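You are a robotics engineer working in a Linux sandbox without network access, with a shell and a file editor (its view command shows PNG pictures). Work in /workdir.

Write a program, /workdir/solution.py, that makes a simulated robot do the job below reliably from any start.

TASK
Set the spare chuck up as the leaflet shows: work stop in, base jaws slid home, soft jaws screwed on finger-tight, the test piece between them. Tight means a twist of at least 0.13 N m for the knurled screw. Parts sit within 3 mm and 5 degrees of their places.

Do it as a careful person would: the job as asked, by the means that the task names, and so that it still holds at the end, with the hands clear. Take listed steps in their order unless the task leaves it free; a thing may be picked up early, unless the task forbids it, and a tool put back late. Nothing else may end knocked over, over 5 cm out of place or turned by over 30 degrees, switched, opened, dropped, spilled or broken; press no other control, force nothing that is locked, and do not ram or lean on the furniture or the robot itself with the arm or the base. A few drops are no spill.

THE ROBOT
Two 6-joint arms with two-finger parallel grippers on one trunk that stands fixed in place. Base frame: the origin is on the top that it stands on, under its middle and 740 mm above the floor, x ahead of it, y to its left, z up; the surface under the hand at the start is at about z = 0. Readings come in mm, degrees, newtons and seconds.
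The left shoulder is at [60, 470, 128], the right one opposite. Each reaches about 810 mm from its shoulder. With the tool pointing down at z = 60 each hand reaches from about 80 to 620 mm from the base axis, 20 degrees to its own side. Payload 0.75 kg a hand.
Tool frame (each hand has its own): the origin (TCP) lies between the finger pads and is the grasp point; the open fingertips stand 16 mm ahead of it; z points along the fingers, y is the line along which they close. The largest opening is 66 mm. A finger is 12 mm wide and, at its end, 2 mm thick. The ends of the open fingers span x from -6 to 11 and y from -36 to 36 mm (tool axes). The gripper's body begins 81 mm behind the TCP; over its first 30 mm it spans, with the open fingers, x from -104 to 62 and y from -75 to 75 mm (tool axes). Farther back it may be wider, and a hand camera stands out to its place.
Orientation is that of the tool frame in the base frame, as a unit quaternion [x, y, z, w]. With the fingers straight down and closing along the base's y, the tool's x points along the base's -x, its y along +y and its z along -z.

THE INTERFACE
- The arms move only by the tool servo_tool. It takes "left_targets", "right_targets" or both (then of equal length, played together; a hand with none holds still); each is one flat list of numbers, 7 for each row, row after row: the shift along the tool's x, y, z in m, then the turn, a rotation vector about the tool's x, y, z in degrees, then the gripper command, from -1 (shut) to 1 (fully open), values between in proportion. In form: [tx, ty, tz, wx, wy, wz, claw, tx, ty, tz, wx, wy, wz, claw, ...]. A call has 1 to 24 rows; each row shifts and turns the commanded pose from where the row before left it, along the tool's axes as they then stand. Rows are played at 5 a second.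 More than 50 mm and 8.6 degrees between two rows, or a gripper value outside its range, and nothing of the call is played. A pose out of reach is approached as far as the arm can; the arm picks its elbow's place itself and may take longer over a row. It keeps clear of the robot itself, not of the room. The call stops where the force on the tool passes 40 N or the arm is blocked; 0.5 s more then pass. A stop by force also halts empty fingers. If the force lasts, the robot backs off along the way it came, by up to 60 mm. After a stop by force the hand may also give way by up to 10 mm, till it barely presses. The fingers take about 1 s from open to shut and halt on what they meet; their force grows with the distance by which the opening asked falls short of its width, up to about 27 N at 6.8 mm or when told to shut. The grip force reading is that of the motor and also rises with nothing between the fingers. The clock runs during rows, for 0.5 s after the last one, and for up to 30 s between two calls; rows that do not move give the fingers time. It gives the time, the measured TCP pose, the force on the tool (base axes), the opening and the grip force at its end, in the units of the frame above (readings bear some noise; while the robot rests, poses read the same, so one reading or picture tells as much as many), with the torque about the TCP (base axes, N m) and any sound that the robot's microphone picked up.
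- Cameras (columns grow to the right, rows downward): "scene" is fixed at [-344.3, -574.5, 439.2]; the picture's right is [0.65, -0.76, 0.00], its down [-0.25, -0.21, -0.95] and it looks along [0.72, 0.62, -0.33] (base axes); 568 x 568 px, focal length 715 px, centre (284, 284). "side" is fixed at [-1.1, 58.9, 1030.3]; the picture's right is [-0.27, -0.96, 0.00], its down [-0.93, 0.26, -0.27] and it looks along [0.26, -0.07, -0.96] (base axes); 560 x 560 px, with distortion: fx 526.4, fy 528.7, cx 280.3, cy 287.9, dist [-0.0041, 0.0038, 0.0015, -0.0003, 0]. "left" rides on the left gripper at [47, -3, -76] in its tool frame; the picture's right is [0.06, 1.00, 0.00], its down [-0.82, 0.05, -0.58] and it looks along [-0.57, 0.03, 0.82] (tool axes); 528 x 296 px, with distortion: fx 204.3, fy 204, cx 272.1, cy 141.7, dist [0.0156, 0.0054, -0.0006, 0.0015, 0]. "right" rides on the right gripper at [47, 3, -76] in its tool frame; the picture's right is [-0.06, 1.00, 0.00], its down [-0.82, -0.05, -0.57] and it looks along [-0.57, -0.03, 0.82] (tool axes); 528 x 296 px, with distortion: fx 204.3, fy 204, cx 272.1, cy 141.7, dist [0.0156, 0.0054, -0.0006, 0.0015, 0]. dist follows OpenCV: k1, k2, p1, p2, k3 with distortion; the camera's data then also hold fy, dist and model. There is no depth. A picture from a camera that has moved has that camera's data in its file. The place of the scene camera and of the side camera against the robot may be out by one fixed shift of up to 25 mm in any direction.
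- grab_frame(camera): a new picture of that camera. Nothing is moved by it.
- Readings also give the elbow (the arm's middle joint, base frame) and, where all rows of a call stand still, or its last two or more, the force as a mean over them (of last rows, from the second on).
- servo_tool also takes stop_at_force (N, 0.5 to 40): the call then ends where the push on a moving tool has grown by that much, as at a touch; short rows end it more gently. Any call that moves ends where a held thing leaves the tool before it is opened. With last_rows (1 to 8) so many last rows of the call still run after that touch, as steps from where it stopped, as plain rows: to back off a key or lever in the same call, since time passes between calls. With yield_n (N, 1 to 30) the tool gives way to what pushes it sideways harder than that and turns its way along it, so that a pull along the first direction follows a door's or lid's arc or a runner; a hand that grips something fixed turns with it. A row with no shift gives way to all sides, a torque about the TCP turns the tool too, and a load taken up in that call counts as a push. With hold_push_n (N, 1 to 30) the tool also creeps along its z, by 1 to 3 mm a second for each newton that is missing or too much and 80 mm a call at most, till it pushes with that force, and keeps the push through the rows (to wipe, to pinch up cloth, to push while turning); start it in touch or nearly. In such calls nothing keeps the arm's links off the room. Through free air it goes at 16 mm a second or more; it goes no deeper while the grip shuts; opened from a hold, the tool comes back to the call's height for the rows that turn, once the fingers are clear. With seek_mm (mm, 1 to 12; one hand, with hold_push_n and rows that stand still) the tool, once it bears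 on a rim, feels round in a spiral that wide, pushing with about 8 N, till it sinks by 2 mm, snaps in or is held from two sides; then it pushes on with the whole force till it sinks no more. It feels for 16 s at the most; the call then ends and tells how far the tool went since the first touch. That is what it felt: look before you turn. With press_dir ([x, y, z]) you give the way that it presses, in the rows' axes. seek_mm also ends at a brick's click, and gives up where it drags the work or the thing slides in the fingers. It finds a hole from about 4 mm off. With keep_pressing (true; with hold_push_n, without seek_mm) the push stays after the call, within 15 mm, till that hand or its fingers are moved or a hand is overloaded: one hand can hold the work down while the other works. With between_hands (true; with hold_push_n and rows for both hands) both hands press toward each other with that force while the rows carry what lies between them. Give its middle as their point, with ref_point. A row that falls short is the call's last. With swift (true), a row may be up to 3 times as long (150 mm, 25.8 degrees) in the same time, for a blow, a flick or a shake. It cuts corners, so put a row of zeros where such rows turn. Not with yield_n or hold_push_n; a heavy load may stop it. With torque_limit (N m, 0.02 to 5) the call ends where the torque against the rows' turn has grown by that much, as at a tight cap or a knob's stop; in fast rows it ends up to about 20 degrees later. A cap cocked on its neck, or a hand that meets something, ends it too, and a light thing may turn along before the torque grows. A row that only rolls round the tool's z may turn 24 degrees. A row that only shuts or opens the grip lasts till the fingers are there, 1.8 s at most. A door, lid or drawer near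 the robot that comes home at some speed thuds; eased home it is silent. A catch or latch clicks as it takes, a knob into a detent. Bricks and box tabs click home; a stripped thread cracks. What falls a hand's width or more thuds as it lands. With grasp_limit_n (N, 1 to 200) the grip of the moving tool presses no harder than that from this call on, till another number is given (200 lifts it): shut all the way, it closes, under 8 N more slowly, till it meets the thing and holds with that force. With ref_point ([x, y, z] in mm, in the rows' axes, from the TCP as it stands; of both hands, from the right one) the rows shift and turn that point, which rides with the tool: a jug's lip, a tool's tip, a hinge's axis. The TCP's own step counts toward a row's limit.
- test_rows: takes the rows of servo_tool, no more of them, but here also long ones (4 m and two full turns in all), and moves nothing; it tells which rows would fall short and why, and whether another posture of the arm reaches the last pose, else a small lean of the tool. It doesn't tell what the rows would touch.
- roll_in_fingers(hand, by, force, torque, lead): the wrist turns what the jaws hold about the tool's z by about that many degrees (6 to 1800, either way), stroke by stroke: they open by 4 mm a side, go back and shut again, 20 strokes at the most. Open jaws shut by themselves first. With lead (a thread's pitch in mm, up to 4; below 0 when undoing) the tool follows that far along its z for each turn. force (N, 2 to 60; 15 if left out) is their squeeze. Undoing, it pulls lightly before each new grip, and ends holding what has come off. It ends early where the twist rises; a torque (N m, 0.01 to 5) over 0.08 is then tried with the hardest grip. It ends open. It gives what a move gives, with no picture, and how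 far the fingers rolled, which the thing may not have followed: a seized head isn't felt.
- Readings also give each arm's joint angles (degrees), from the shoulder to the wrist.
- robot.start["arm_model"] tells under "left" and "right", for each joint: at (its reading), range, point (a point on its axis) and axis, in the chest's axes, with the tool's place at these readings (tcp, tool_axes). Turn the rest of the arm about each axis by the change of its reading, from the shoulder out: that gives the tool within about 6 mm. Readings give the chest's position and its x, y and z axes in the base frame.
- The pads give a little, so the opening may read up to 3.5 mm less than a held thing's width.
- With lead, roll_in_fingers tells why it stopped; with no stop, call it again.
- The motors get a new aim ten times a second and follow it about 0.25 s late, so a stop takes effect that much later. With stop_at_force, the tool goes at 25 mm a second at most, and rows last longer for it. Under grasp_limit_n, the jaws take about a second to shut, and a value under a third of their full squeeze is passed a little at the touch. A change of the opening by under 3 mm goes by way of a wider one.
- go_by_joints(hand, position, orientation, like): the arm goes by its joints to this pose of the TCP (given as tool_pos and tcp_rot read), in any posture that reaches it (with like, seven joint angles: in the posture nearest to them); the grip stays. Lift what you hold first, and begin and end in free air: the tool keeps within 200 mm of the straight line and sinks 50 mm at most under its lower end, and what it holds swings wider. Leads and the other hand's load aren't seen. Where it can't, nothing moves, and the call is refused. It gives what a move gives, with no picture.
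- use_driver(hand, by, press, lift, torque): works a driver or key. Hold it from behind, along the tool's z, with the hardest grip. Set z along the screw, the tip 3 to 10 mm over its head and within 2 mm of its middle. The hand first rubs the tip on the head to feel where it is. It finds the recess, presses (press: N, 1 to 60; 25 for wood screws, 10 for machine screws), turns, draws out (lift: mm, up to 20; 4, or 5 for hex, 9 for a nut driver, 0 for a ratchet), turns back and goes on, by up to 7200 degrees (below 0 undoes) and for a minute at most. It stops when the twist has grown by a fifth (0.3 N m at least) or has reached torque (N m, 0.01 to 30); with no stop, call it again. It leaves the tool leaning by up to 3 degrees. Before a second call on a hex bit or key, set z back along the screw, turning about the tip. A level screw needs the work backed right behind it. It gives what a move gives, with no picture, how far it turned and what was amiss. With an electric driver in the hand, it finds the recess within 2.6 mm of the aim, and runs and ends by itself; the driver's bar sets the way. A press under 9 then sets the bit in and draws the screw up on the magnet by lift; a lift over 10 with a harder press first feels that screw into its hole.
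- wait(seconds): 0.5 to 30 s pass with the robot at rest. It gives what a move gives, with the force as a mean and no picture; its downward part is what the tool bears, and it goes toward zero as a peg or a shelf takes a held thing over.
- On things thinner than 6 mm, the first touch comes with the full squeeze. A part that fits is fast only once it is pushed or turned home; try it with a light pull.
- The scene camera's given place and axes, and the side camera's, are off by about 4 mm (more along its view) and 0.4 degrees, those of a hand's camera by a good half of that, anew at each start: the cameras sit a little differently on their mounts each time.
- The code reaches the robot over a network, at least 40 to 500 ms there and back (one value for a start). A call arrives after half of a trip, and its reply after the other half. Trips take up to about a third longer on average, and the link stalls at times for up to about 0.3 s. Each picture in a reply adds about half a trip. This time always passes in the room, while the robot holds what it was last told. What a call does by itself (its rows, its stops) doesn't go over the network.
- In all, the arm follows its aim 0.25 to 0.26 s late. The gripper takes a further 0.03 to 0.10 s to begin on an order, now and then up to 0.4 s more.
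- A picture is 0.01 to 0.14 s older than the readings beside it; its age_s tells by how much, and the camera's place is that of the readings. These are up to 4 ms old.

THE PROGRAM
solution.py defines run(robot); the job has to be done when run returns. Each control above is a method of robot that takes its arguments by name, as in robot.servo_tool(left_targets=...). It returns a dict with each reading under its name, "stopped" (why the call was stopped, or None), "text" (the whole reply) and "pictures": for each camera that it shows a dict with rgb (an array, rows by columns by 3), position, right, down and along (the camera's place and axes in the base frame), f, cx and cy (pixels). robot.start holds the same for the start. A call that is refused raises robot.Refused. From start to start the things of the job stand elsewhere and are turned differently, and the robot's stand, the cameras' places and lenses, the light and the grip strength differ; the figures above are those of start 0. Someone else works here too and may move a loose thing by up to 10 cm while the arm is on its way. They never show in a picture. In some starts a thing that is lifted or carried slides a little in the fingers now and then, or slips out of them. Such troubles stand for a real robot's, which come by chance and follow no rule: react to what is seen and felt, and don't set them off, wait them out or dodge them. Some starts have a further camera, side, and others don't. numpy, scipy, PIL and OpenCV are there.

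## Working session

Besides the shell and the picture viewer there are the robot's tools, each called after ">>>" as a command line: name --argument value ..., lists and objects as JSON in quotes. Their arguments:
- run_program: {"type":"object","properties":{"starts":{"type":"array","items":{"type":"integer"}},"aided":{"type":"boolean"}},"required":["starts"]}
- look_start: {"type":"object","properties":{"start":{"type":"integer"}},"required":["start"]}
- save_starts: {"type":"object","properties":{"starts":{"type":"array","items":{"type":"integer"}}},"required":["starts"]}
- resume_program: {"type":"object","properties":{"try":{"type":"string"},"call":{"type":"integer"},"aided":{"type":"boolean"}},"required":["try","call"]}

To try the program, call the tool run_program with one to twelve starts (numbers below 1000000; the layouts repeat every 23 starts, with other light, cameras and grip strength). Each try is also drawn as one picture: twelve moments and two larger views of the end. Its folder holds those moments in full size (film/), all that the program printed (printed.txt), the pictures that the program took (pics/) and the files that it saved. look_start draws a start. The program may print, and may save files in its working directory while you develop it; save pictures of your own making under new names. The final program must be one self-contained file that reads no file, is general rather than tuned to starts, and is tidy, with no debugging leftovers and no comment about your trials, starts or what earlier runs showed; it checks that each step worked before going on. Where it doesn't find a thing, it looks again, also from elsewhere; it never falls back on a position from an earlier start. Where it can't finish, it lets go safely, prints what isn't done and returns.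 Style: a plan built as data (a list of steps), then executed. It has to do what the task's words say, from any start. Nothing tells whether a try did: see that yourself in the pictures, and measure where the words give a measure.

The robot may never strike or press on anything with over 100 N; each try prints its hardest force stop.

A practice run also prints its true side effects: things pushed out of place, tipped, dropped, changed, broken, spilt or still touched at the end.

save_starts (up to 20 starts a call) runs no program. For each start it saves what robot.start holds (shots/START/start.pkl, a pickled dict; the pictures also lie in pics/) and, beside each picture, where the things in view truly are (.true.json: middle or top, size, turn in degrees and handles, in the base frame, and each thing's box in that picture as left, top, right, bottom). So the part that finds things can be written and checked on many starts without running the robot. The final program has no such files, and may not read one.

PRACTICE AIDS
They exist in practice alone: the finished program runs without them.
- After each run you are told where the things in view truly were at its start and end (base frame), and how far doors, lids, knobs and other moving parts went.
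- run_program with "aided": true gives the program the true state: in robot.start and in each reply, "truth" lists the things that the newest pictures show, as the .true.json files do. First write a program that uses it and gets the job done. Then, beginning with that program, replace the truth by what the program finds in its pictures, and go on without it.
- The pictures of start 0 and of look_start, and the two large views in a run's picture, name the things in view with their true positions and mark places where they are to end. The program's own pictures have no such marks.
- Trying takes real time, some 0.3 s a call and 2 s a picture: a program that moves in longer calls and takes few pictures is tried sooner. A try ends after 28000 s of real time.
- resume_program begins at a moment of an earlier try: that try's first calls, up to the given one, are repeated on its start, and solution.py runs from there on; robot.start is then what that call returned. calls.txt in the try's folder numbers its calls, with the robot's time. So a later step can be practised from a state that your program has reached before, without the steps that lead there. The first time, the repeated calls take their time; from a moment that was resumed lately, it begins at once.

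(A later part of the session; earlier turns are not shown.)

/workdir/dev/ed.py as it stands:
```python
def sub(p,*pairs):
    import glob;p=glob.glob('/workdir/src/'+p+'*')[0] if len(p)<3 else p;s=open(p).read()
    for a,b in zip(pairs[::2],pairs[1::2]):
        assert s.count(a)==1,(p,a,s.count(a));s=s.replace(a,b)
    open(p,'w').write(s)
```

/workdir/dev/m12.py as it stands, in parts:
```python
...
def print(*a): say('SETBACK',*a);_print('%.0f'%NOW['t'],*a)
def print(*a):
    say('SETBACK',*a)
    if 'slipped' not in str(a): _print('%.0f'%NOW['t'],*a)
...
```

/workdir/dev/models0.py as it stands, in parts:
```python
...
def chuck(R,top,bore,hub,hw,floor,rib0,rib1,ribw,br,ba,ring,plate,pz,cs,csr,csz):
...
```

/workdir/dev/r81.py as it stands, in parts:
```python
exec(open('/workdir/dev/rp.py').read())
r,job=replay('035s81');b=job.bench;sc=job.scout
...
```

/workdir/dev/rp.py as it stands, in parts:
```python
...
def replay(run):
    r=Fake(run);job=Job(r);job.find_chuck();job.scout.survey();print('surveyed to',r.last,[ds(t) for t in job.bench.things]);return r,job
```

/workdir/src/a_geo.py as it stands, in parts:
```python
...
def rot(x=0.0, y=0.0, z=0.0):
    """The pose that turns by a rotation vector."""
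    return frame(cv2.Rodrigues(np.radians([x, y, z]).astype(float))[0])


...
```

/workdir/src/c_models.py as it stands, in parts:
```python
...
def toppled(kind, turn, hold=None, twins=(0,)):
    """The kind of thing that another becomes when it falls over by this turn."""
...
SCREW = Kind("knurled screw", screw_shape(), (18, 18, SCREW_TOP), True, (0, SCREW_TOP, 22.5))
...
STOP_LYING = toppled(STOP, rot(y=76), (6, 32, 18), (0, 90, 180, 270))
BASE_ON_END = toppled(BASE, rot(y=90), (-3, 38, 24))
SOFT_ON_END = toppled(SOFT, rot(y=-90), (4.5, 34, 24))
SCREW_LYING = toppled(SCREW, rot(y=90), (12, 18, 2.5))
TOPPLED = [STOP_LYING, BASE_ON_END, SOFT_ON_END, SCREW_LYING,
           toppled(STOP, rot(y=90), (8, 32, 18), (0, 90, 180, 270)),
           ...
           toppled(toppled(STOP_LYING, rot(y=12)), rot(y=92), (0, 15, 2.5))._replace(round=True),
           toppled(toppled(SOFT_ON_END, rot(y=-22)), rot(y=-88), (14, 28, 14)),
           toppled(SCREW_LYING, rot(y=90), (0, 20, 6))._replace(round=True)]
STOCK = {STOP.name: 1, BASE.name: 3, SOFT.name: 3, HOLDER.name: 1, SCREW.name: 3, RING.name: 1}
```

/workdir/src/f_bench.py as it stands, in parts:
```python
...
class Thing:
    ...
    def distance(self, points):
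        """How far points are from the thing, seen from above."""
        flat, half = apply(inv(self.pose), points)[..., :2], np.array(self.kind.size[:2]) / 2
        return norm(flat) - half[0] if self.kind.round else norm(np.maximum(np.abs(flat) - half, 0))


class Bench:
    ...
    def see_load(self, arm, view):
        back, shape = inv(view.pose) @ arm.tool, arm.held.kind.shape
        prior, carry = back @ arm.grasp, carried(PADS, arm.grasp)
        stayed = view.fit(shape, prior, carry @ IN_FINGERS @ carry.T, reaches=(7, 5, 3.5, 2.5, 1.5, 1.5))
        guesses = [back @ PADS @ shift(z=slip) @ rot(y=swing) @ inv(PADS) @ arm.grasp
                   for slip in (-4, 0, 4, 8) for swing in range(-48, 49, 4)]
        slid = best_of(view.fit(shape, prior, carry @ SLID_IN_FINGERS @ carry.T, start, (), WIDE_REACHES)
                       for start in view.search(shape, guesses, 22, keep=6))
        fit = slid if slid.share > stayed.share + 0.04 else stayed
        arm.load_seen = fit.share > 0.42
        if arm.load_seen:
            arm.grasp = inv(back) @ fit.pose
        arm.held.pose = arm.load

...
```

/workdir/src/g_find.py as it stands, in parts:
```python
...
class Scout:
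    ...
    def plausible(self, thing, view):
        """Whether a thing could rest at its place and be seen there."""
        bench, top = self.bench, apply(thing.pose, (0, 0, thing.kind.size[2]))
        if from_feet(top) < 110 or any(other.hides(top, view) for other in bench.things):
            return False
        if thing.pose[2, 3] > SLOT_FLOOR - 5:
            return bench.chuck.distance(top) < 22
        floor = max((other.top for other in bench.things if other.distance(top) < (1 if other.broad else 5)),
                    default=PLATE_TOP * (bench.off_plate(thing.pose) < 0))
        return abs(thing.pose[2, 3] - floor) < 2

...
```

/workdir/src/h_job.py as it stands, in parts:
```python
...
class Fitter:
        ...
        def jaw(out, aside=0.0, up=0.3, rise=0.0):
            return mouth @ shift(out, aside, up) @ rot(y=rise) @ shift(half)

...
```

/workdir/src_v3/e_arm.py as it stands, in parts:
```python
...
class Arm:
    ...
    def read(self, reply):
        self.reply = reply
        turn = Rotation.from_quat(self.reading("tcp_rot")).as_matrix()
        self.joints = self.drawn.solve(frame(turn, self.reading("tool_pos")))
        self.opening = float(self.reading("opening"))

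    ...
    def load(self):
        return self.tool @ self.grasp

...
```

```bash
cd /workdir && cat src/h_job.py src/i_plan.py
```

```text
# ---------------------------------------------------------------- handling

PITCHES = (0, 10, -10, 20, -20, 30, -30, 40, -40, 50)
SEARCH = [(0, 0), (0, 0)] + [apply(rot(z=137.5 * k), (0.4 * np.sqrt(k), 0, 0))[:2] for k in range(1, 9)]
CIRCLE = np.array([apply(rot(z=angle), (1, 0, 0)) for angle in range(0, 405, 45)])
TIP = 17.0
OVER_PARTS = 57.0
Grasp = namedtuple("Grasp", "cost arm grasp width opening righting start end")


def holds(kind):
    """The usual hold and those for a part that is hemmed in, each with how much wider the fingers open for it."""
    x, top, low = kind.hold
    yield kind.hold, 18
    for up, along in product((0, 12), (0, -10, 10)):
        pads = grid(x + along, np.array([-1, 1]) * (kind.size[1] / 2 - 0.5), low + up + 5)
        if up == along == 0 or max(kind.shape.clearance(pad[None]) for pad in pads) < 0.5:
            yield (x + along, top + up, low + up), 8


def grasp_of(hold, turn, pitch):
    """The pose of a part in the tool's frame when the fingers, so turned and pitched, hold it."""
    x, top, low = hold
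    pads = shift(0 if turn % 180 else x, 0, (top + low) / 2) @ rot(z=turn) @ rot(y=-pitch)
    tool = pads @ DOWN @ shift(-2.5, 0, (top - low) / 2 - TIP)
    return inv(shift(z=low - apply(tool, FINGER_EDGE[1:3])[:, 2].min()) @ tool)


def at_rest(kind):
    return kind if kind.hold else kind.righted


def spins(kind):
    """The turns that leave a thing as it is."""
    return [rot(z=spin) for spin in (range(0, 360, 15) if kind.round else [0])]


def turns(pose):
    """Ways that end at one place, each with another turn."""
    return [(pose @ rot(z=turn))[None] for turn in range(0, 360, 30)]


class Fitter:
    """Picks parts up and puts them into the chuck."""

    def __init__(self, bench, scout):
        self.bench, self.scout, self.failed = bench, scout, []

    def strain(self, arm, tools, opening, but):
        """How awkward the worst of these poses is; infinite where the arm can't take one or would hit something."""
        spots = [other.middle for other in self.bench.things if other.kind is not LEAFLET] + [*SHOULDERS.values()]
        border, worst = ConvexHull(np.array(spots)[:, :2]).equations, 0.0
        for tool in tools:
            slack, leeway, foot = arm.built.slack(tool), arm.leeway(tool), arm.foot_room(tool, opening)
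            if slack < 0 or leeway < 2 or foot < -4:
                return np.inf
            points = arm.body(tool, opening)
            room = self.bench.clearance(points, but)
            if room < 0.5 or points[:, 2].min() < 1:
                return np.inf
            overhang = (points[:, :2] @ border[:, :2].T + border[:, 2]).max()
            failures = sum(np.abs(gap(tool, other)).max() < 14 for other in self.failed)
            worst = max(worst, max(0, 24 - slack) ** 2 / 8 + 2 * max(0, 10 - leeway) + 40 * failures
                        + max(0, overhang - 60) + 10 * max(0, 2 - room) + max(0, 13 - foot) ** 2 / 4
                        + max(0, 130 - tilt(tool)))
        return worst

    def plan_grasp(self, thing, kind, ways, but):
        """The easiest grasp for taking a thing, as this kind, along one of the ways; None if there is none."""
        if kind is not thing.kind and kind is not thing.kind.righted:
            return None
        righting = np.eye(4) if kind is thing.kind else thing.kind.shape.pose
        poses, best, fitting = [thing.pose @ spin for spin in spins(thing.kind)], None, None
        by_ends = kind is thing.kind and kind.righted in (SCREW, RING)
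        sides = [180] if thing.kind.round else range(0, 360, 90 if by_ends else 180)
        for (hold, gape), pitch, arm, turn in product(holds(thing.kind), PITCHES, self.bench.arms, sides):
            cost = abs(pitch) * (1 if pitch > 0 else 1.5) + turn % 180 / 3
            if best and best.cost <= cost or fitting not in (None, (hold, gape)):
                continue
            grasp, width = grasp_of(hold, turn, pitch), thing.kind.size[turn % 180 == 0]
            opening = min(width + gape, WIDEST)
            starts = [self.strain(arm, [pose @ inv(grasp)], opening, but) for pose in poses]
            if min(starts) < np.inf:
                ends = [self.strain(arm, way @ inv(grasp @ righting), width + 8, but) for way in ways]
                fitting, cost = (hold, gape), cost + min(starts) + min(ends)
                if cost < (best.cost if best else np.inf):
                    best = Grasp(cost, arm, grasp, width, opening, righting,
                                 poses[np.argmin(starts)], ways[np.argmin(ends)][-1])
        return best

    def take(self, thing, kind, ways):
        """Grip a thing so that it can go, as this kind, along one of the ways; gives the arm and that way's end."""
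        bench, lying = self.bench, thing.kind
        over = shift(z=max(OVER_PARTS - thing.pose[2, 3], lying.size[2] + 12) - lying.hold[2])
        for _ in range(3):
            plan = self.plan_grasp(thing, kind, ways, thing)
            if not plan:
                self.scout.lose(thing)
                raise Setback(f"no hand can take the {kind.name}")
            arm, thing.pose = plan.arm, plan.start
            bench.make_way(arm)
            arm.part_fingers(min(plan.width + 18, WIDEST))
            bench.travel(arm, over @ thing.pose @ inv(plan.grasp))
            if not bench.measure(arm, thing, thing.doubt):
                self.scout.lose(thing)
                raise Setback(f"the {kind.name} isn't where it was")
            if np.abs(gap(plan.start, thing.pose)).max() < 8:
                break
        tool = thing.pose @ inv(plan.grasp)
        try:
            if arm.opening > plan.opening + 3:
                arm.grip(plan.opening)
            arm.settle(over @ tool, 3, 6)
            arm.settle(tool, 1.5, 1.5)
            arm.shut_on(plan.width)
        except Setback:
            self.failed.append(tool)
            self.scout.lose(thing)
            raise
        slip = gap(arm.tool, tool) * (1, 0, 1, 0, 1, 0)
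        arm.held, arm.grasp = thing, nudged(np.eye(4), slip) @ plan.grasp @ plan.righting
        if thing.pose[2, 3] < HOLDER_TOP:
            thing.origin = thing.pose
        thing.kind, thing.origin, thing.doubt = kind, thing.origin @ plan.righting, ON_TABLE
        return arm, plan.end

    def pick(self, thing, kind, ways):
        arm, end = self.take(thing, kind, ways)
        arm.move(shift(z=24) @ arm.tool, 7)
        return arm, end

    def free_spots(self, thing, near):
        """The places on the table where a thing can be set down, those near a point first."""
        spots = grid(np.arange(130, self.bench.chuck.pose[0, 3] + 130, 50), range(-375, 376, 50), 8)
        free = [spot[:2] for spot in spots if self.bench.clearance(spot[None], thing) > 45 and from_feet(spot) > 190]
        return sorted(free, key=lambda spot: norm(spot - near[:2]))

    def fetch(self, thing, kind, way):
        """Take a part for a way; one that has toppled or is out of reach is first turned or moved on the table."""
        ways = [way @ spin for spin in spins(kind)]

        def direct(part):
            return (part.kind is kind or kind is SCREW) and self.plan_grasp(part, kind, ways, thing)

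        def righting(part):
            stage = part.kind.righted
            return stage not in (None, SCREW) and self.plan_grasp(part, stage, turns(part.pose), thing)

        def station(stage, near):
            options = []
            for spot in self.free_spots(thing, near)[:8]:
                for end in turns(shift(*spot)):
                    part, there = Thing(at_rest(stage), end[0]), self.plan_grasp(thing, stage, [end], thing)
                    if there and (onward := direct(part) or righting(part)):
                        options.append((there.cost + onward.cost + norm(spot - near[:2]) / 5, stage, [end]))
            return options and min(options, key=lambda option: option[0])[1:]

        for _ in range(5):
            if direct(thing):
                break
            stop = (thing.kind.righted not in (None, SCREW) and station(thing.kind.righted, thing.middle)
                    or station(thing.kind, (thing.middle + way[-1][:3, 3]) / 2))
            if not stop:
                self.scout.lose(thing)
                raise Setback(f"no hand can bring the {kind.name} to its place")
            self.put_down(*self.pick(thing, *stop))
            thing.kind = at_rest(thing.kind)
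        return self.pick(thing, kind, ways)

    def check_load(self, arm, way):
        """See how the load lies in the hand, and that it can still go its way like that."""
        self.bench.look(arm)
        if not arm.load_seen or self.strain(arm, shift(z=3) @ way @ inv(arm.grasp), arm.opening, arm.held) == np.inf:
            raise Setback(f"the {arm.held.kind.name} has shifted too far in the fingers")

    def drift(self, arm, jaw):
        """How far a jaw has been pushed since it was last seen, told from a look past the load."""
        before, sides = jaw.pose, [self.bench.passing(arm, arm.tool @ shift(y=side)) for side in (-45, 45)]
        self.bench.travel(arm, min(sides, key=lambda tool: self.strain(arm, [tool], arm.opening, arm.held)))
        self.bench.measure(arm, jaw, IN_SLOT)
        return (jaw.pose - before)[:2, 3]

    def lower(self, kind, seat, depth, jaw=None, snug=True):
        """Put a part down into a seat, in the chuck or on a jaw, whose rim it meets so many mm higher."""
        arm, seat = self.fetch(self.scout.loose(kind), kind, np.array([shift(z=depth + 4) @ seat, seat]))

        def at(height, offset=(0, 0)):
            return shift(*offset, height) @ seat @ inv(arm.grasp)

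        def height():
            return (arm.load - seat)[2, 3]

        def work_in(offset):
            arm.settle(at(depth + 4, offset), 1.2, 3, 4)
            arm.press(at(depth - 5.5, offset), (0, 0, -1))
            for size in (0.7, 1.4):
                if height() > depth - 3.5:
                    arm.stir(at(depth - 5.5, offset), (0, 0, -1), size * CIRCLE)
            if height() < depth - 2.2:
                arm.press(at(0), (0, 0, -5), 3)
                if height() > 1.2:
                    arm.stir(at(0), (0, 0, -5), 0.7 * CIRCLE)
            return height() < 1.2 + depth / 7

        def sink_in():
            arm.settle(at(depth + 7), 1.2, 3, 4)
            arm.press(at(depth - 5.5))
            self.bench.look(arm)
            if height() < depth - 2.5 and tilt(arm.load) < 4:
                arm.press(at(-3), pace=3)
            return height() < 3

        self.bench.travel(arm, at(depth + 24))
        for failures, offset in enumerate(SEARCH):
            if jaw and failures % 4 == 2:
                seat = shift(*self.drift(arm, jaw)) @ seat
                self.bench.travel(arm, at(depth + 24))
            self.check_load(arm, [seat])
            if work_in(offset) if snug else sink_in():
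                return self.let_go(arm, seat)
            arm.move(at(depth + 7))
        raise Setback(f"the {kind.name} doesn't go into its place")

    def slide(self, home):
        """Feed a base jaw into its slot, nose up onto the slot's floor, then level it and push it home."""
        half = BASE.size[0] / 2
        mouth = home @ shift(CHUCK_RADIUS - BASE_HOME)
        inward, down = -mouth[:3, 0], -mouth[:3, 2]

        def jaw(out, aside=0.0, up=0.3, rise=0.0):
            return mouth @ shift(out, aside, up) @ rot(y=rise) @ shift(half)

        def at(*place):
            return jaw(*place) @ inv(arm.grasp)

        def nose():
            return apply(inv(mouth) @ arm.load, (-half, 0, 0))

        def noses_in(aside):
            arm.settle(at(3, aside, 6, 5), 1.2, 2.5)
            arm.press(at(-0.8, aside, 6, 5), 2 * inward)
            arm.press(at(-1.2, aside, -1.5, 5), 2 * inward + 2 * down, 1.5)
            arm.press(at(-3.5, aside, -1, 5), inward + down)
            for size in (0.8, 1.6):
                if nose()[0] > -2.5:
                    arm.stir(at(-3, aside, -1, 5), inward + down, size * CIRCLE[:, 1:2] * mouth[:3, 1])
            self.bench.look(arm)
            return nose()[0] < -2 and -2 < nose()[2] < 4

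        def runs_on(up=0.3):
            arm.press(at(-5), 2 * inward, 3)
            for _ in range(3):
                arm.press(at(-9, 0, up), 2 * inward)
                if nose()[0] < -7.5:
                    return True
                self.bench.look(arm)
                up -= np.clip((arm.load - home)[2, 3], -2, 2)
            return False

        def push_home():
            arm.press(at(BASE_HOME - CHUCK_RADIUS - half), 6 * inward, 4, stop_at_force=20)
            return self.let_go(arm, home)

        thing = self.scout.loose(BASE)
        if (np.abs(gap(home, thing.pose)) < (45, 3, 4, 5, 5, 5)).all():
            arm, _ = self.take(thing, BASE, [home[None]])
            return push_home()
        way = np.array([jaw(4, 0, 6, 5), home])
        arm, _ = self.fetch(thing, BASE, way)
        self.bench.travel(arm, at(-20, 0, 45))
        self.check_load(arm, way)
        arm.settle(at(4, 0, 32, 5), 2, 5)
        for _, aside in SEARCH:
            if noses_in(aside) and runs_on():
                return push_home()
            arm.press(at(4, 0, nose()[2]), -2 * inward)
            self.check_load(arm, way)
        raise Setback("the base jaw doesn't go into its slot")

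    def release(self, arm):
        """Ease off, open and draw the hand up."""
        thing = arm.held
        arm.ease()
        thing.pose, arm.held = arm.load, None
        arm.grip(min(arm.width + 8, WIDEST))
        arm.move(shift(z=thing.top + 14 - apply(arm.tool, FINGER_EDGE)[:, 2].min()) @ arm.tool, 7)
        arm.grip(WIDEST)
        return thing

    def let_go(self, arm, seat):
        """Release the load and see that it sits in its seat."""
        thing = self.release(arm)
        thing.pose = seat
        if not self.bench.measure(arm, thing, IN_PLACE if thing.kind.round else IN_SLOT):
            self.scout.lose(thing)
            raise Setback(f"the {thing.kind.name} can't be seen in its place")
        if norm(thing.middle - apply(seat, (0, 0, thing.kind.size[2] / 2))) > 3.5 or tilt(thing.pose) > 4:
            raise Setback(f"the {thing.kind.name} doesn't sit in its place")
        thing.fitted = True
        return thing

    def put_down(self, arm, pose):
        """Set the load down outside the chuck."""
        self.bench.travel(arm, shift(z=25) @ pose @ inv(arm.grasp))
        self.bench.look(arm)
        arm.settle(shift(z=22) @ pose @ inv(arm.grasp), 1.5, 4)
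        arm.press(pose @ inv(arm.grasp), (0, 0, -4), 3)
        self.release(arm).pose = pose

    def recover(self):
        """After a setback, empty the hands and lift them clear."""
        for arm in self.bench.arms:
            thing = arm.held
            if thing:
                if arm.grips():
                    self.put_down(arm, thing.origin)
                else:
                    thing.pose, arm.held = arm.load, None
                self.scout.lose(thing)
            if arm.aim is not None:
                arm.ease()
                arm.grip(min(arm.opening + 8, WIDEST))
                arm.move(self.bench.raised(arm, arm.tool))


# ---------------------------------------------------------------- the screws

TIGHT = 0.13
STROKE = 330.0
STEP_TOP = SLOT_FLOOR + BASE_TOP + SOFT_TOP
SCREWED_DOWN = SLOT_FLOOR + BASE_TOP + SOFT_LOW - SHANK
ON_THREAD = spread(2, 2, 2, 1, 1, 1)
AROUND_SCREW = 25.0


class Screwing:
    """A hand over a screw that stands in its jaw."""

    def __init__(self, bench, screw, slot):
        self.bench, self.screw = bench, screw
        self.slot = bench.chuck.pose @ rot(z=slot)
        self.arm = max(bench.arms, key=lambda arm: arm.built.slack(self.over(0)))

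    @property
    def head(self):
        """The screw's head in the frame of its slot."""
        return apply(inv(self.slot) @ self.screw.pose, (0, 0, SCREW_TOP - 4))

    @property
    def jaw_out(self):
        return self.head[0] - THREAD_X - BASE_HOME

    @property
    def thread_left(self):
        return self.screw.pose[2, 3] - SCREWED_DOWN

    def over(self, height):
        """Over the screw, with the fingertips so high above the jaw's step."""
        return self.slot @ shift(*self.head[:2], STEP_TOP + height + TIP) @ DOWN

    def wound_back(self, height):
        return self.over(height) @ rot(z=-STROKE / 2 - self.arm.built.solve(self.over(height))[5])

    def lengthwise(self, height):
        """With the fingers closing along the slot, where the jaw can't slide out from between them."""
        return min((self.over(height) @ rot(z=turn) @ shift(-1.5) for turn in (-90, 90)),
                   key=lambda tool: abs(self.arm.built.solve(tool)[5]))

    def approach(self, tool):
        self.bench.make_way(self.arm)
        self.arm.part_fingers(AROUND_SCREW)
        self.bench.travel(self.arm, tool)
        self.measure()

    def measure(self):
        if not self.bench.measure(self.arm, self.screw, ON_THREAD):
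            raise Setback("the screw can't be seen in its jaw")

    def take(self, tool, out=0.5, most=1.0):
        """Shut the fingers on the screw, so that they draw its jaw a little toward so many mm out from its end stop."""
        tool = shift(*np.clip(out - self.jaw_out, -most, most) * self.slot[:3, 0]) @ tool
        self.arm.settle(shift(z=13) @ tool, 2, 6)
        self.arm.settle(tool, 0.8, 1.2)
        self.arm.shut_on(SCREW.size[1])

    def leave(self):
        self.arm.grip(AROUND_SCREW - 1)
        self.arm.move(shift(z=12) @ self.arm.tool)

    def run_down(self):
        """Turn stroke by stroke, slowly toward the end, until the head bears on the jaw."""
        arm = self.arm
        self.approach(self.wound_back(16))
        for _ in range(9):
            quick = np.clip((self.thread_left - 1.5) / LEAD * 360, 0, STROKE)
            self.take(self.wound_back(0))
            arm.press(arm.tool, (0, 0, -2))
            free = arm.roll(quick, torque_limit=0.07) and arm.roll(STROKE - quick, 8, torque_limit=0.07)
            self.leave()
            self.measure()
            if not free and self.thread_left < 2:
                return
            arm.roll(-STROKE / 2 - arm.joints[5])
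        raise Setback("the screw doesn't run down")

    def tighten(self):
        """Twist until the wrist has felt the twist asked for four times, each time on until the fingers slip."""
        arm, felt = self.arm, 0
        for _ in range(10):
            self.approach(self.lengthwise(12) @ rot(z=-45))
            self.take(self.lengthwise(-1) @ rot(z=-45))
            arm.ease()
            end = arm.joints[5] + 90
            felt += not arm.roll(50, 3, torque_limit=TIGHT)
            arm.roll(end - arm.joints[5], 6)
            self.leave()
            if felt == 4:
                return
        raise Setback("the screw doesn't get tight")

    def shift_jaw(self, goal, least, most):
        """Have the jaw stand so many mm out from its end stop."""
        for grace in (0, 0.1, 0.2, 0.4, 0.8, 1):
            self.approach(self.lengthwise(14))
            if least - grace < self.jaw_out < most + grace:
                return
            self.arm.grip(AROUND_SCREW + 2 * min(abs(goal - self.jaw_out), 5))
            self.take(self.lengthwise(1), goal, 5)
            self.leave()
        raise Setback("the jaw doesn't stay at home")


# ---------------------------------------------------------------- the plan

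class Job:
    """The steps of the leaflet."""

    def __init__(self, robot):
        self.bench = Bench(robot)
        self.scout = Scout(self.bench)
        self.fitter = Fitter(self.bench, self.scout)
        self.tops = {}

    def find_chuck(self):
        self.scout.find_chuck()

    def fit_stop(self):
        self.fitter.lower(STOP, self.bench.chuck.pose @ shift(z=CHUCK_TOP - SPIGOT), SPIGOT)

    def fit_base_jaw(self, slot):
        home = self.bench.chuck.pose @ rot(z=slot) @ shift(BASE_HOME, 0, SLOT_FLOOR)
        self.tops[slot] = self.fitter.slide(home)

    def stack(self, slot, kind, spot, height, depth):
        """Lower a part to a height, over a spot of the part that went into this slot last."""
        jaw = self.tops[slot]
        seat = shift(*apply(jaw.pose, spot)[:2], height) @ rot(z=bearing(jaw.pose[:, 0]))
        self.tops[slot] = self.fitter.lower(kind, seat, depth, jaw)

    def fit_soft_jaw(self, slot):
        self.stack(slot, SOFT, (THREAD_X - SOFT_HOLE_X, 0, BASE_TOP), SLOT_FLOOR + BASE_TOP, PINS)

    def set_screw(self, slot):
        self.stack(slot, SCREW, (SOFT_HOLE_X, 0, SOFT_LOW), SLOT_FLOOR + BASE_TOP, SOFT_LOW)

    def screwing(self, slot):
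        return Screwing(self.bench, self.tops[slot], slot)

    def run_screw_down(self, slot):
        self.screwing(slot).run_down()

    def tighten_screw(self, slot):
        self.screwing(slot).tighten()

    def leave_room(self, slot):
        self.screwing(slot).shift_jaw(2, 1.5, 2.7)

    def fit_test_piece(self):
        floor = CHUCK_TOP - SPIGOT + STOP_TOP
        self.fitter.lower(RING, self.bench.chuck.pose @ shift(z=floor), STEP_TOP - floor, snug=False)

    def close_jaw(self, slot):
        self.screwing(slot).shift_jaw(0, -3, 1.2)

    def recover(self):
        for _ in range(3):
            with suppress(Setback):
                return self.fitter.recover()

    def withdraw(self):
        for arm in self.bench.arms:
            self.bench.park(arm)


Step = namedtuple("Step", "what action arguments", defaults=[()])


def for_each_slot(*steps):
    return [Step(f"{what} (slot {number})", action, (slot,))
            for number, slot in enumerate(SLOTS, 1) for what, action in steps]


PLAN = [
    Step("find the chuck", Job.find_chuck),
    Step("put the work stop in", Job.fit_stop),
    *for_each_slot(("slide a base jaw home", Job.fit_base_jaw)),
    *for_each_slot(("put a soft jaw on", Job.fit_soft_jaw)),
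    *for_each_slot(("set a screw in", Job.set_screw)),
    *for_each_slot(("run the screw down", Job.run_screw_down),
                   ("tighten the screw", Job.tighten_screw),
                   ("leave room for the test piece", Job.leave_room)),
    Step("put the test piece between the jaws", Job.fit_test_piece),
    *for_each_slot(("bring the jaw up to the test piece", Job.close_jaw)),
    Step("take the hands away", Job.withdraw),
]
TRIES = 10


def carry_out(job, step):
    """Try a step until it has worked; tells whether it has."""
    for _ in range(TRIES):
        try:
            step.action(job, *step.arguments)
            return True
        except Setback as setback:
            print(f"{step.what}: {setback}")
            job.recover()
            if isinstance(setback, DeadEnd):
                break
    return False


def run(robot):
    job = Job(robot)
    for number, step in enumerate(PLAN):
        if not carry_out(job, step):
            with suppress(Setback):
                job.withdraw()
            print("Not done: " + "; ".join(step.what for step in PLAN[number:-1] or [step]))
            return
    print("The chuck is set up.")
```

```bash
cd /workdir && cat dev/r5.py dev/rp.py dev/ed.py dev/build.py
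```

```text
# r5.py TABLE maxpics case...: benchmark of the search after a drop
exec(open('/workdir/dev/lg.py').read())
B=pickle.load(open('/workdir/v/bench.pkl','rb'))
B+=[('runs/037_start96',4,'base jaw',66,68,np.array([376,-60,70.]),np.array([379,-82,68.])),('runs/037_start91',1,'work stop',37,39,np.array([339,50,70.]),np.array([343,51,80.]))]
TABLE=int(sys.argv[1])
for c in map(int,sys.argv[3:]):
    d,step,name,a,z,spot,true=B[c];L=Log(d,step);b=L.b;sc=L.job.scout
    if step==1: b.things+=[Thing(next(k for k in STANDING+[SCREW] if k.name==n),p) for n,p,f in L.P[a][5] if n in STOCK]+[Thing(STOP,shift())]
    t=min((t for t in b.things if t.kind.name==name and not t.fitted),key=lambda t:norm(t.middle-b.chuck.middle))
    for n in missing(b.things): STOCK[n]-=1
    t.kind=next(k for k in STANDING+[SCREW] if k.name==name);t.pose=shift(*spot);sc.lose(t);gl=[];t0=time.time();o=[]
    for i in range(a,min(z+1,a+int(sys.argv[2]))):
        arm,v=L.view(i);arm.picture=lambda:v;g=sc.glimpse(arm,b.look(arm));gl+=g
        g=[(w,x) for w,x in g if x.kind.name==name and not overlap(x,b.things) and not(x.kind is SCREW and abs(x.pose[2,3]-5)<.1)]
        for near in (1,0):
            w,x=max(((w,x) for w,x in g if (norm(x.middle-true)<12)==near),key=lambda a:a[0],default=(0,None))
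            if x: o.append('%s%.2f %s'%('+' if near else '-',w,kn(x.kind).replace('OPPLED',''))+(' e%.0f t%.0f'%(norm(x.middle-true),tilt(x.pose)) if near else str(x.middle.round().astype(int)) if w>.1 else ''))
        o.append('|')
    f=[x for x in sc.sift(gl) if x.kind.name==name and not(x.kind is SCREW and abs(x.pose[2,3]-5)<.1)]
    print(c,name[:5],'z%.0f'%true[2],'%.0fs'%(time.time()-t0),*o,'=>',['%s e%.0f'%(kn(x.kind),norm(x.middle-true)) for x in f],flush=True)
    STOCK.update({STOP.name: 1, BASE.name: 3, SOFT.name: 3, HOLDER.name: 1, SCREW.name: 3, RING.name: 1})
# offline replay of the pictures of an unaided run
exec(open('/workdir/dev/lg.py').read())
import json,os
def pic(f):
    p=json.load(open(f[:-4]+'.json'));p['rgb']=cv2.imread(f)[...,::-1].copy();return p
class Fake:
    class Refused(Exception): pass
    def __init__(s,run):
        s.d='/workdir/runs/'+run.replace('s','_start');fs=sorted(glob.glob(s.d+'/pics/*.png'))
        s.start={'pictures':{os.path.basename(f)[4:-4]:pic(f) for f in fs if '/000_' in f}}
        s.fs=[f for f in fs if '/000_' not in f];s.i=0
        for side in SHOULDERS:
            T=View(s.start['pictures'][side]).pose@inv(MOUNTS[side])
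            s.start.update({side+'_tool_pos':T[:3,3],side+'_tcp_rot':Rotation.from_matrix(T[:3,:3]).as_quat(),side+'_opening':65.9})
    def seek(s,n): s.i=next(i for i,f in enumerate(s.fs) if int(os.path.basename(f)[:3])>=n)
    def grab_frame(s,camera):
        while camera not in os.path.basename(s.fs[s.i]): s.i+=1
        s.i+=1;s.last=int(os.path.basename(s.fs[s.i-1])[:3]);return {'pictures':{camera:pic(s.fs[s.i-1])}}
Bench.travel=lambda *a:None;Arm.move=lambda *a:None
def replay(run):
    r=Fake(run);job=Job(r);job.find_chuck();job.scout.survey();print('surveyed to',r.last,[ds(t) for t in job.bench.things]);return r,job
def sub(p,*pairs):
    import glob;p=glob.glob('/workdir/src/'+p+'*')[0] if len(p)<3 else p;s=open(p).read()
    for a,b in zip(pairs[::2],pairs[1::2]):
        assert s.count(a)==1,(p,a,s.count(a));s=s.replace(a,b)
    open(p,'w').write(s)
# build.py MAIN [LAST] [state file]   -> dev solution;  build.py final -> clean solution
import sys,glob,base64,zlib
s=''.join(open(f).read() for f in sorted(glob.glob('/workdir/src/*.py')))
if sys.argv[1]!='final':
    st=base64.b64encode(zlib.compress(open(glob.glob(sys.argv[3])[0],'rb').read())) if len(sys.argv)>3 else None
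    s+=open('/workdir/dev/harness.py').read()+f'CALL0={glob.glob(sys.argv[3])[0].split("_")[-1][:-4] if st else 0}\nSTATE={st!r}\nLAST={sys.argv[2] if len(sys.argv)>2 else 99}\n'+open(f'/workdir/dev/{sys.argv[1]}.py').read()
open('/workdir/solution.py','w').write(s);compile(s,'s','exec')
if len(sys.argv)>3: print(glob.glob(sys.argv[3])[0])
```

```bash
cd /workdir && cat > /tmp/e.py <<'EOF'
exec(open('dev/ed.py').read())
sub('c', '''SCREW_LYING = toppled(SCREW, rot(y=90), (12, 18, 2.5))
''', '''SOFT_OVERTURNED = toppled(toppled(SOFT_ON_END, rot(y=-22)), rot(y=-88), (14, 28, 14))
SCREW_LYING = toppled(SCREW, rot(y=90), (12, 18, 2.5))
''',
'''TOPPLED = [STOP_LYING, BASE_ON_END, SOFT_ON_END, SCREW_LYING,''', '''TOPPLED = [STOP_LYING, BASE_ON_END, SOFT_ON_END, SCREW_LYING,''',
'''           toppled(toppled(SOFT_ON_END, rot(y=-22)), rot(y=-88), (14, 28, 14)),
''', '''           SOFT_OVERTURNED,
''')
sub('g', '''            return bench.chuck.distance(top) < 22
''', '''            # An empty slot would pass for an overturned soft jaw.
            return bench.chuck.distance(top) < 22 and thing.kind is not SOFT_OVERTURNED
''')
sub('f', 'fit = slid if slid.share > stayed.share + 0.04 else stayed', 'fit = slid if slid.share > stayed.share + 0.04 and slid.weakest > stayed.weakest - 0.05 else stayed')
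EOF
python3 /tmp/e.py && python3 - <<'EOF'
import pickle
B=pickle.load(open('/workdir/v/bench.pkl','rb'))
for i,b in enumerate(B): print(i,b[0][-2:],b[1],b[2][:5],b[3],b[4],b[6].round().astype(int),end=' ; ')
EOF
(timeout 280 python3 dev/r5.py 1 3 11 14 24 23 > /tmp/o1 2>&1 &) ; timeout 280 python3 dev/r5.py 1 3 35 68 67 43; sleep 5; cat /tmp/o1
```

```text
0 23 3 base  24 28 [199 237  10] ; 1 33 4 base  32 32 [357 291  21] ; 2 40 2 base  28 29 [356 241  21] ; 3 42 3 base  20 21 [209 302  21] ; 4 44 4 base  28 28 [166 342  21] ; 5 39 7 soft  42 42 [ 307 -178   15] ; 6 45 8 knurl 51 59 [445 -81   9] ; 7 61 1 work  17 17 [337 279  17] ; 8 65 3 base  26 26 [202 301  21] ; 9 65 5 soft  36 39 [226 -51  31] ; 10 91 1 work  27 33 [343  51  80] ; 11 91 2 base  105 105 [127 133  10] ; 12 91 3 base  116 117 [355 279  10] ; 13 91 4 base  127 128 [325 265  10] ; 14 91 5 soft  140 140 [84 24 12] ; 15 91 6 soft  145 145 [482 -41  12] ; 16 91 7 soft  166 170 [ 215 -257   15] ; 17 91 8 knurl 179 190 [ 283 -163    9] ; 18 91 9 knurl 195 201 [431 -81   9] ; 19 91 10 knurl 208 216 [ 353 -187    9] ; 20 92 1 work  17 17 [434 166  17] ; 21 92 2 base  29 33 [ 1 59 10] ; 22 92 3 base  74 108 [ 1 59 10] ; 23 92 5 soft  280 289 [257   8  82] ; 24 93 1 work  17 22 [304 213  23] ; 25 93 2 base  29 29 [202 208  10] ; 26 93 3 base  42 42 [110 189  10] ; 27 93 4 base  58 58 [167 227  21] ; 28 93 5 soft  64 64 [ 105 -122   12] ; 29 93 6 soft  73 73 [ 187 -102   15] ; 30 93 7 soft  78 78 [ 201 -142   12] ; 31 93 8 knurl 89 114 [127  42 102] ; 32 94 1 work  25 26 [427 275  17] ; 33 94 2 base  31 37 [ -7 257  10] ; 34 94 3 base  43 43 [335 243  21] ; 35 94 4 base  54 56 [246 -85  10] ; 36 94 5 soft  67 67 [218 -13  15] ; 37 95 1 work  20 21 [437 192  17] ; 38 95 2 base  26 26 [316 239  10] ; 39 95 3 base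  37 41 [457 258  21] ; 40 95 4 base  47 57 [404 248  10] ; 41 95 5 soft  69 69 [ 260 -150   12] ; 42 95 6 soft  78 80 [ 336 -230   10] ; 43 95 7 soft  89 96 [331 -16  97] ; 44 95 8 knurl 125 137 [149 -23   9] ; 45 95 9 knurl 142 153 [470 -66   9] ; 46 95 10 knurl 160 183 [342 -10 105] ; 47 96 1 work  17 18 [481 -24  17] ; 48 96 2 base  29 33 [444 145  10] ; 49 96 3 base  48 49 [394 131  17] ; 50 96 4 base  62 62 [411 173  21] ; 51 96 5 soft  115 115 [268 -24  85] ; 52 97 1 work  17 18 [282  19  87] ; 53 97 2 base  23 23 [182 171  21] ; 54 97 3 base  29 36 [288 284  10] ; 55 97 4 base  60 60 [288 284  10] ; 56 97 5 soft  71 76 [  88 -166   12] ; 57 97 7 soft  85 85 [ 193 -135   12] ; 58 97 8 knurl 96 105 [186 -35  79] ; 59 97 10 knurl 110 117 [ 347 -158   33] ; 60 98 1 work  14 14 [273 252  17] ; 61 98 2 base  23 24 [158 302  10] ; 62 98 3 base  45 45 [148 327  10] ; 63 98 4 base  67 68 [278 259  21] ; 64 98 5 soft  74 74 [160 -71  12] ; 65 98 6 soft  83 86 [220 155 101] ; 66 98 7 soft  113 113 [ 183 -139   15] ; 67 98 8 knurl 118 121 [134 -23   9] ; 68 98 9 knurl 126 126 [ 309 -135   33] ; 69 98 10 knurl 132 159 [ 296 -103   45] ; 35 base  z10 49s -0.10 BASE | +0.15 T6 e3 t0 | +0.12 T6 e4 t0 | => ['TOPPLED6 e3']
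68 knurl z33 3s -0.36 SCREW[ 322 -205   20] | => []
67 knurl z9 22s | +0.36 SCREW_LYING e0 t0 | +0.30 SCREW_LYING e0 t0 | => ['SCREW_LYING e0']
43 soft  z97 83s +0.43 SOFT e1 t1 -0.18 SOFT_ON_END[328 -29 124] | +0.41 SOFT e1 t1 -0.04 SOFT_ON_END | +0.42 SOFT e2 t0 -0.21 SOFT_ON_END[329 -31 125] | => ['SOFT e1']
11 base  z10 14s +0.32 T6 e3 t0 -0.01 BASE | => ['TOPPLED6 e3']
14 soft  z12 28s +0.27 T8 e0 t0 -0.25 T7[280 120  96] | => ['TOPPLED8 e0']
24 work  z23 52s | -0.08 STOP | -0.12 T4[123 118  40] | => []
```

```bash
cd /workdir && cat /tmp/o1 | tail -1; (timeout 250 python3 dev/r5.py 1 6 24 > /tmp/o2 2>&1 &) ; cat > /tmp/t.py <<'EOF'
exec(open('/workdir/dev/rp.py').read())
import time;t0=time.time()
r,job=replay('035s81');print(time.time()-t0)
EOF
timeout 250 python3 /tmp/t.py; timeout 200 python3 dev/r5.py 1 2 65 52; cat /tmp/o2
```

```text
24 work  z23 52s | -0.08 STOP | -0.12 T4[123 118  40] | => []
surveyed to 52 ['MAST [-17.  11.   0.] 0', 'CHUCK [216.  64.   0.] 0', 'LEAFLET [499.  67.   0.] 1', 'STOP [348. 252.   0.] 3', 'HOLDER [ 324. -141.    0.] 55', 'SCREW [ 324. -140.    5.] 55', 'SCREW [ 295. -181.    5.] 63', 'SCREW [ 353. -100.    5.] 60', 'RING [329. 402.   0.] -3', 'BASE [289. 327.   0.] -146', 'SOFT [ 141. -105.    0.] 15', 'SOFT [ 204. -222.    0.] 27', 'BASE [169. 219.   0.] -178', 'SOFT [ 118. -181.    0.] 4', 'BASE [162. 349.   0.] 84']
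45.748377561569214
65 soft  z101 56s +0.39 SOFT e1 t8 | +0.35 SOFT e1 t8 -0.10 SOFT_OVERTURNED | => ['SOFT e1']
52 work  z87 35s +0.24 STOP e1 t2 -0.12 STOP_LYING[229  79  80] | +0.30 STOP e1 t4 -0.11 T4[201 -11 105] | => ['STOP e7']
24 work  z23 95s | -0.08 STOP | -0.12 T4[123 118  40] | -0.01 STOP | | +0.34 STOP_LYING e2 t0 -0.00 STOP_LYING | => ['STOP_LYING e2']
```

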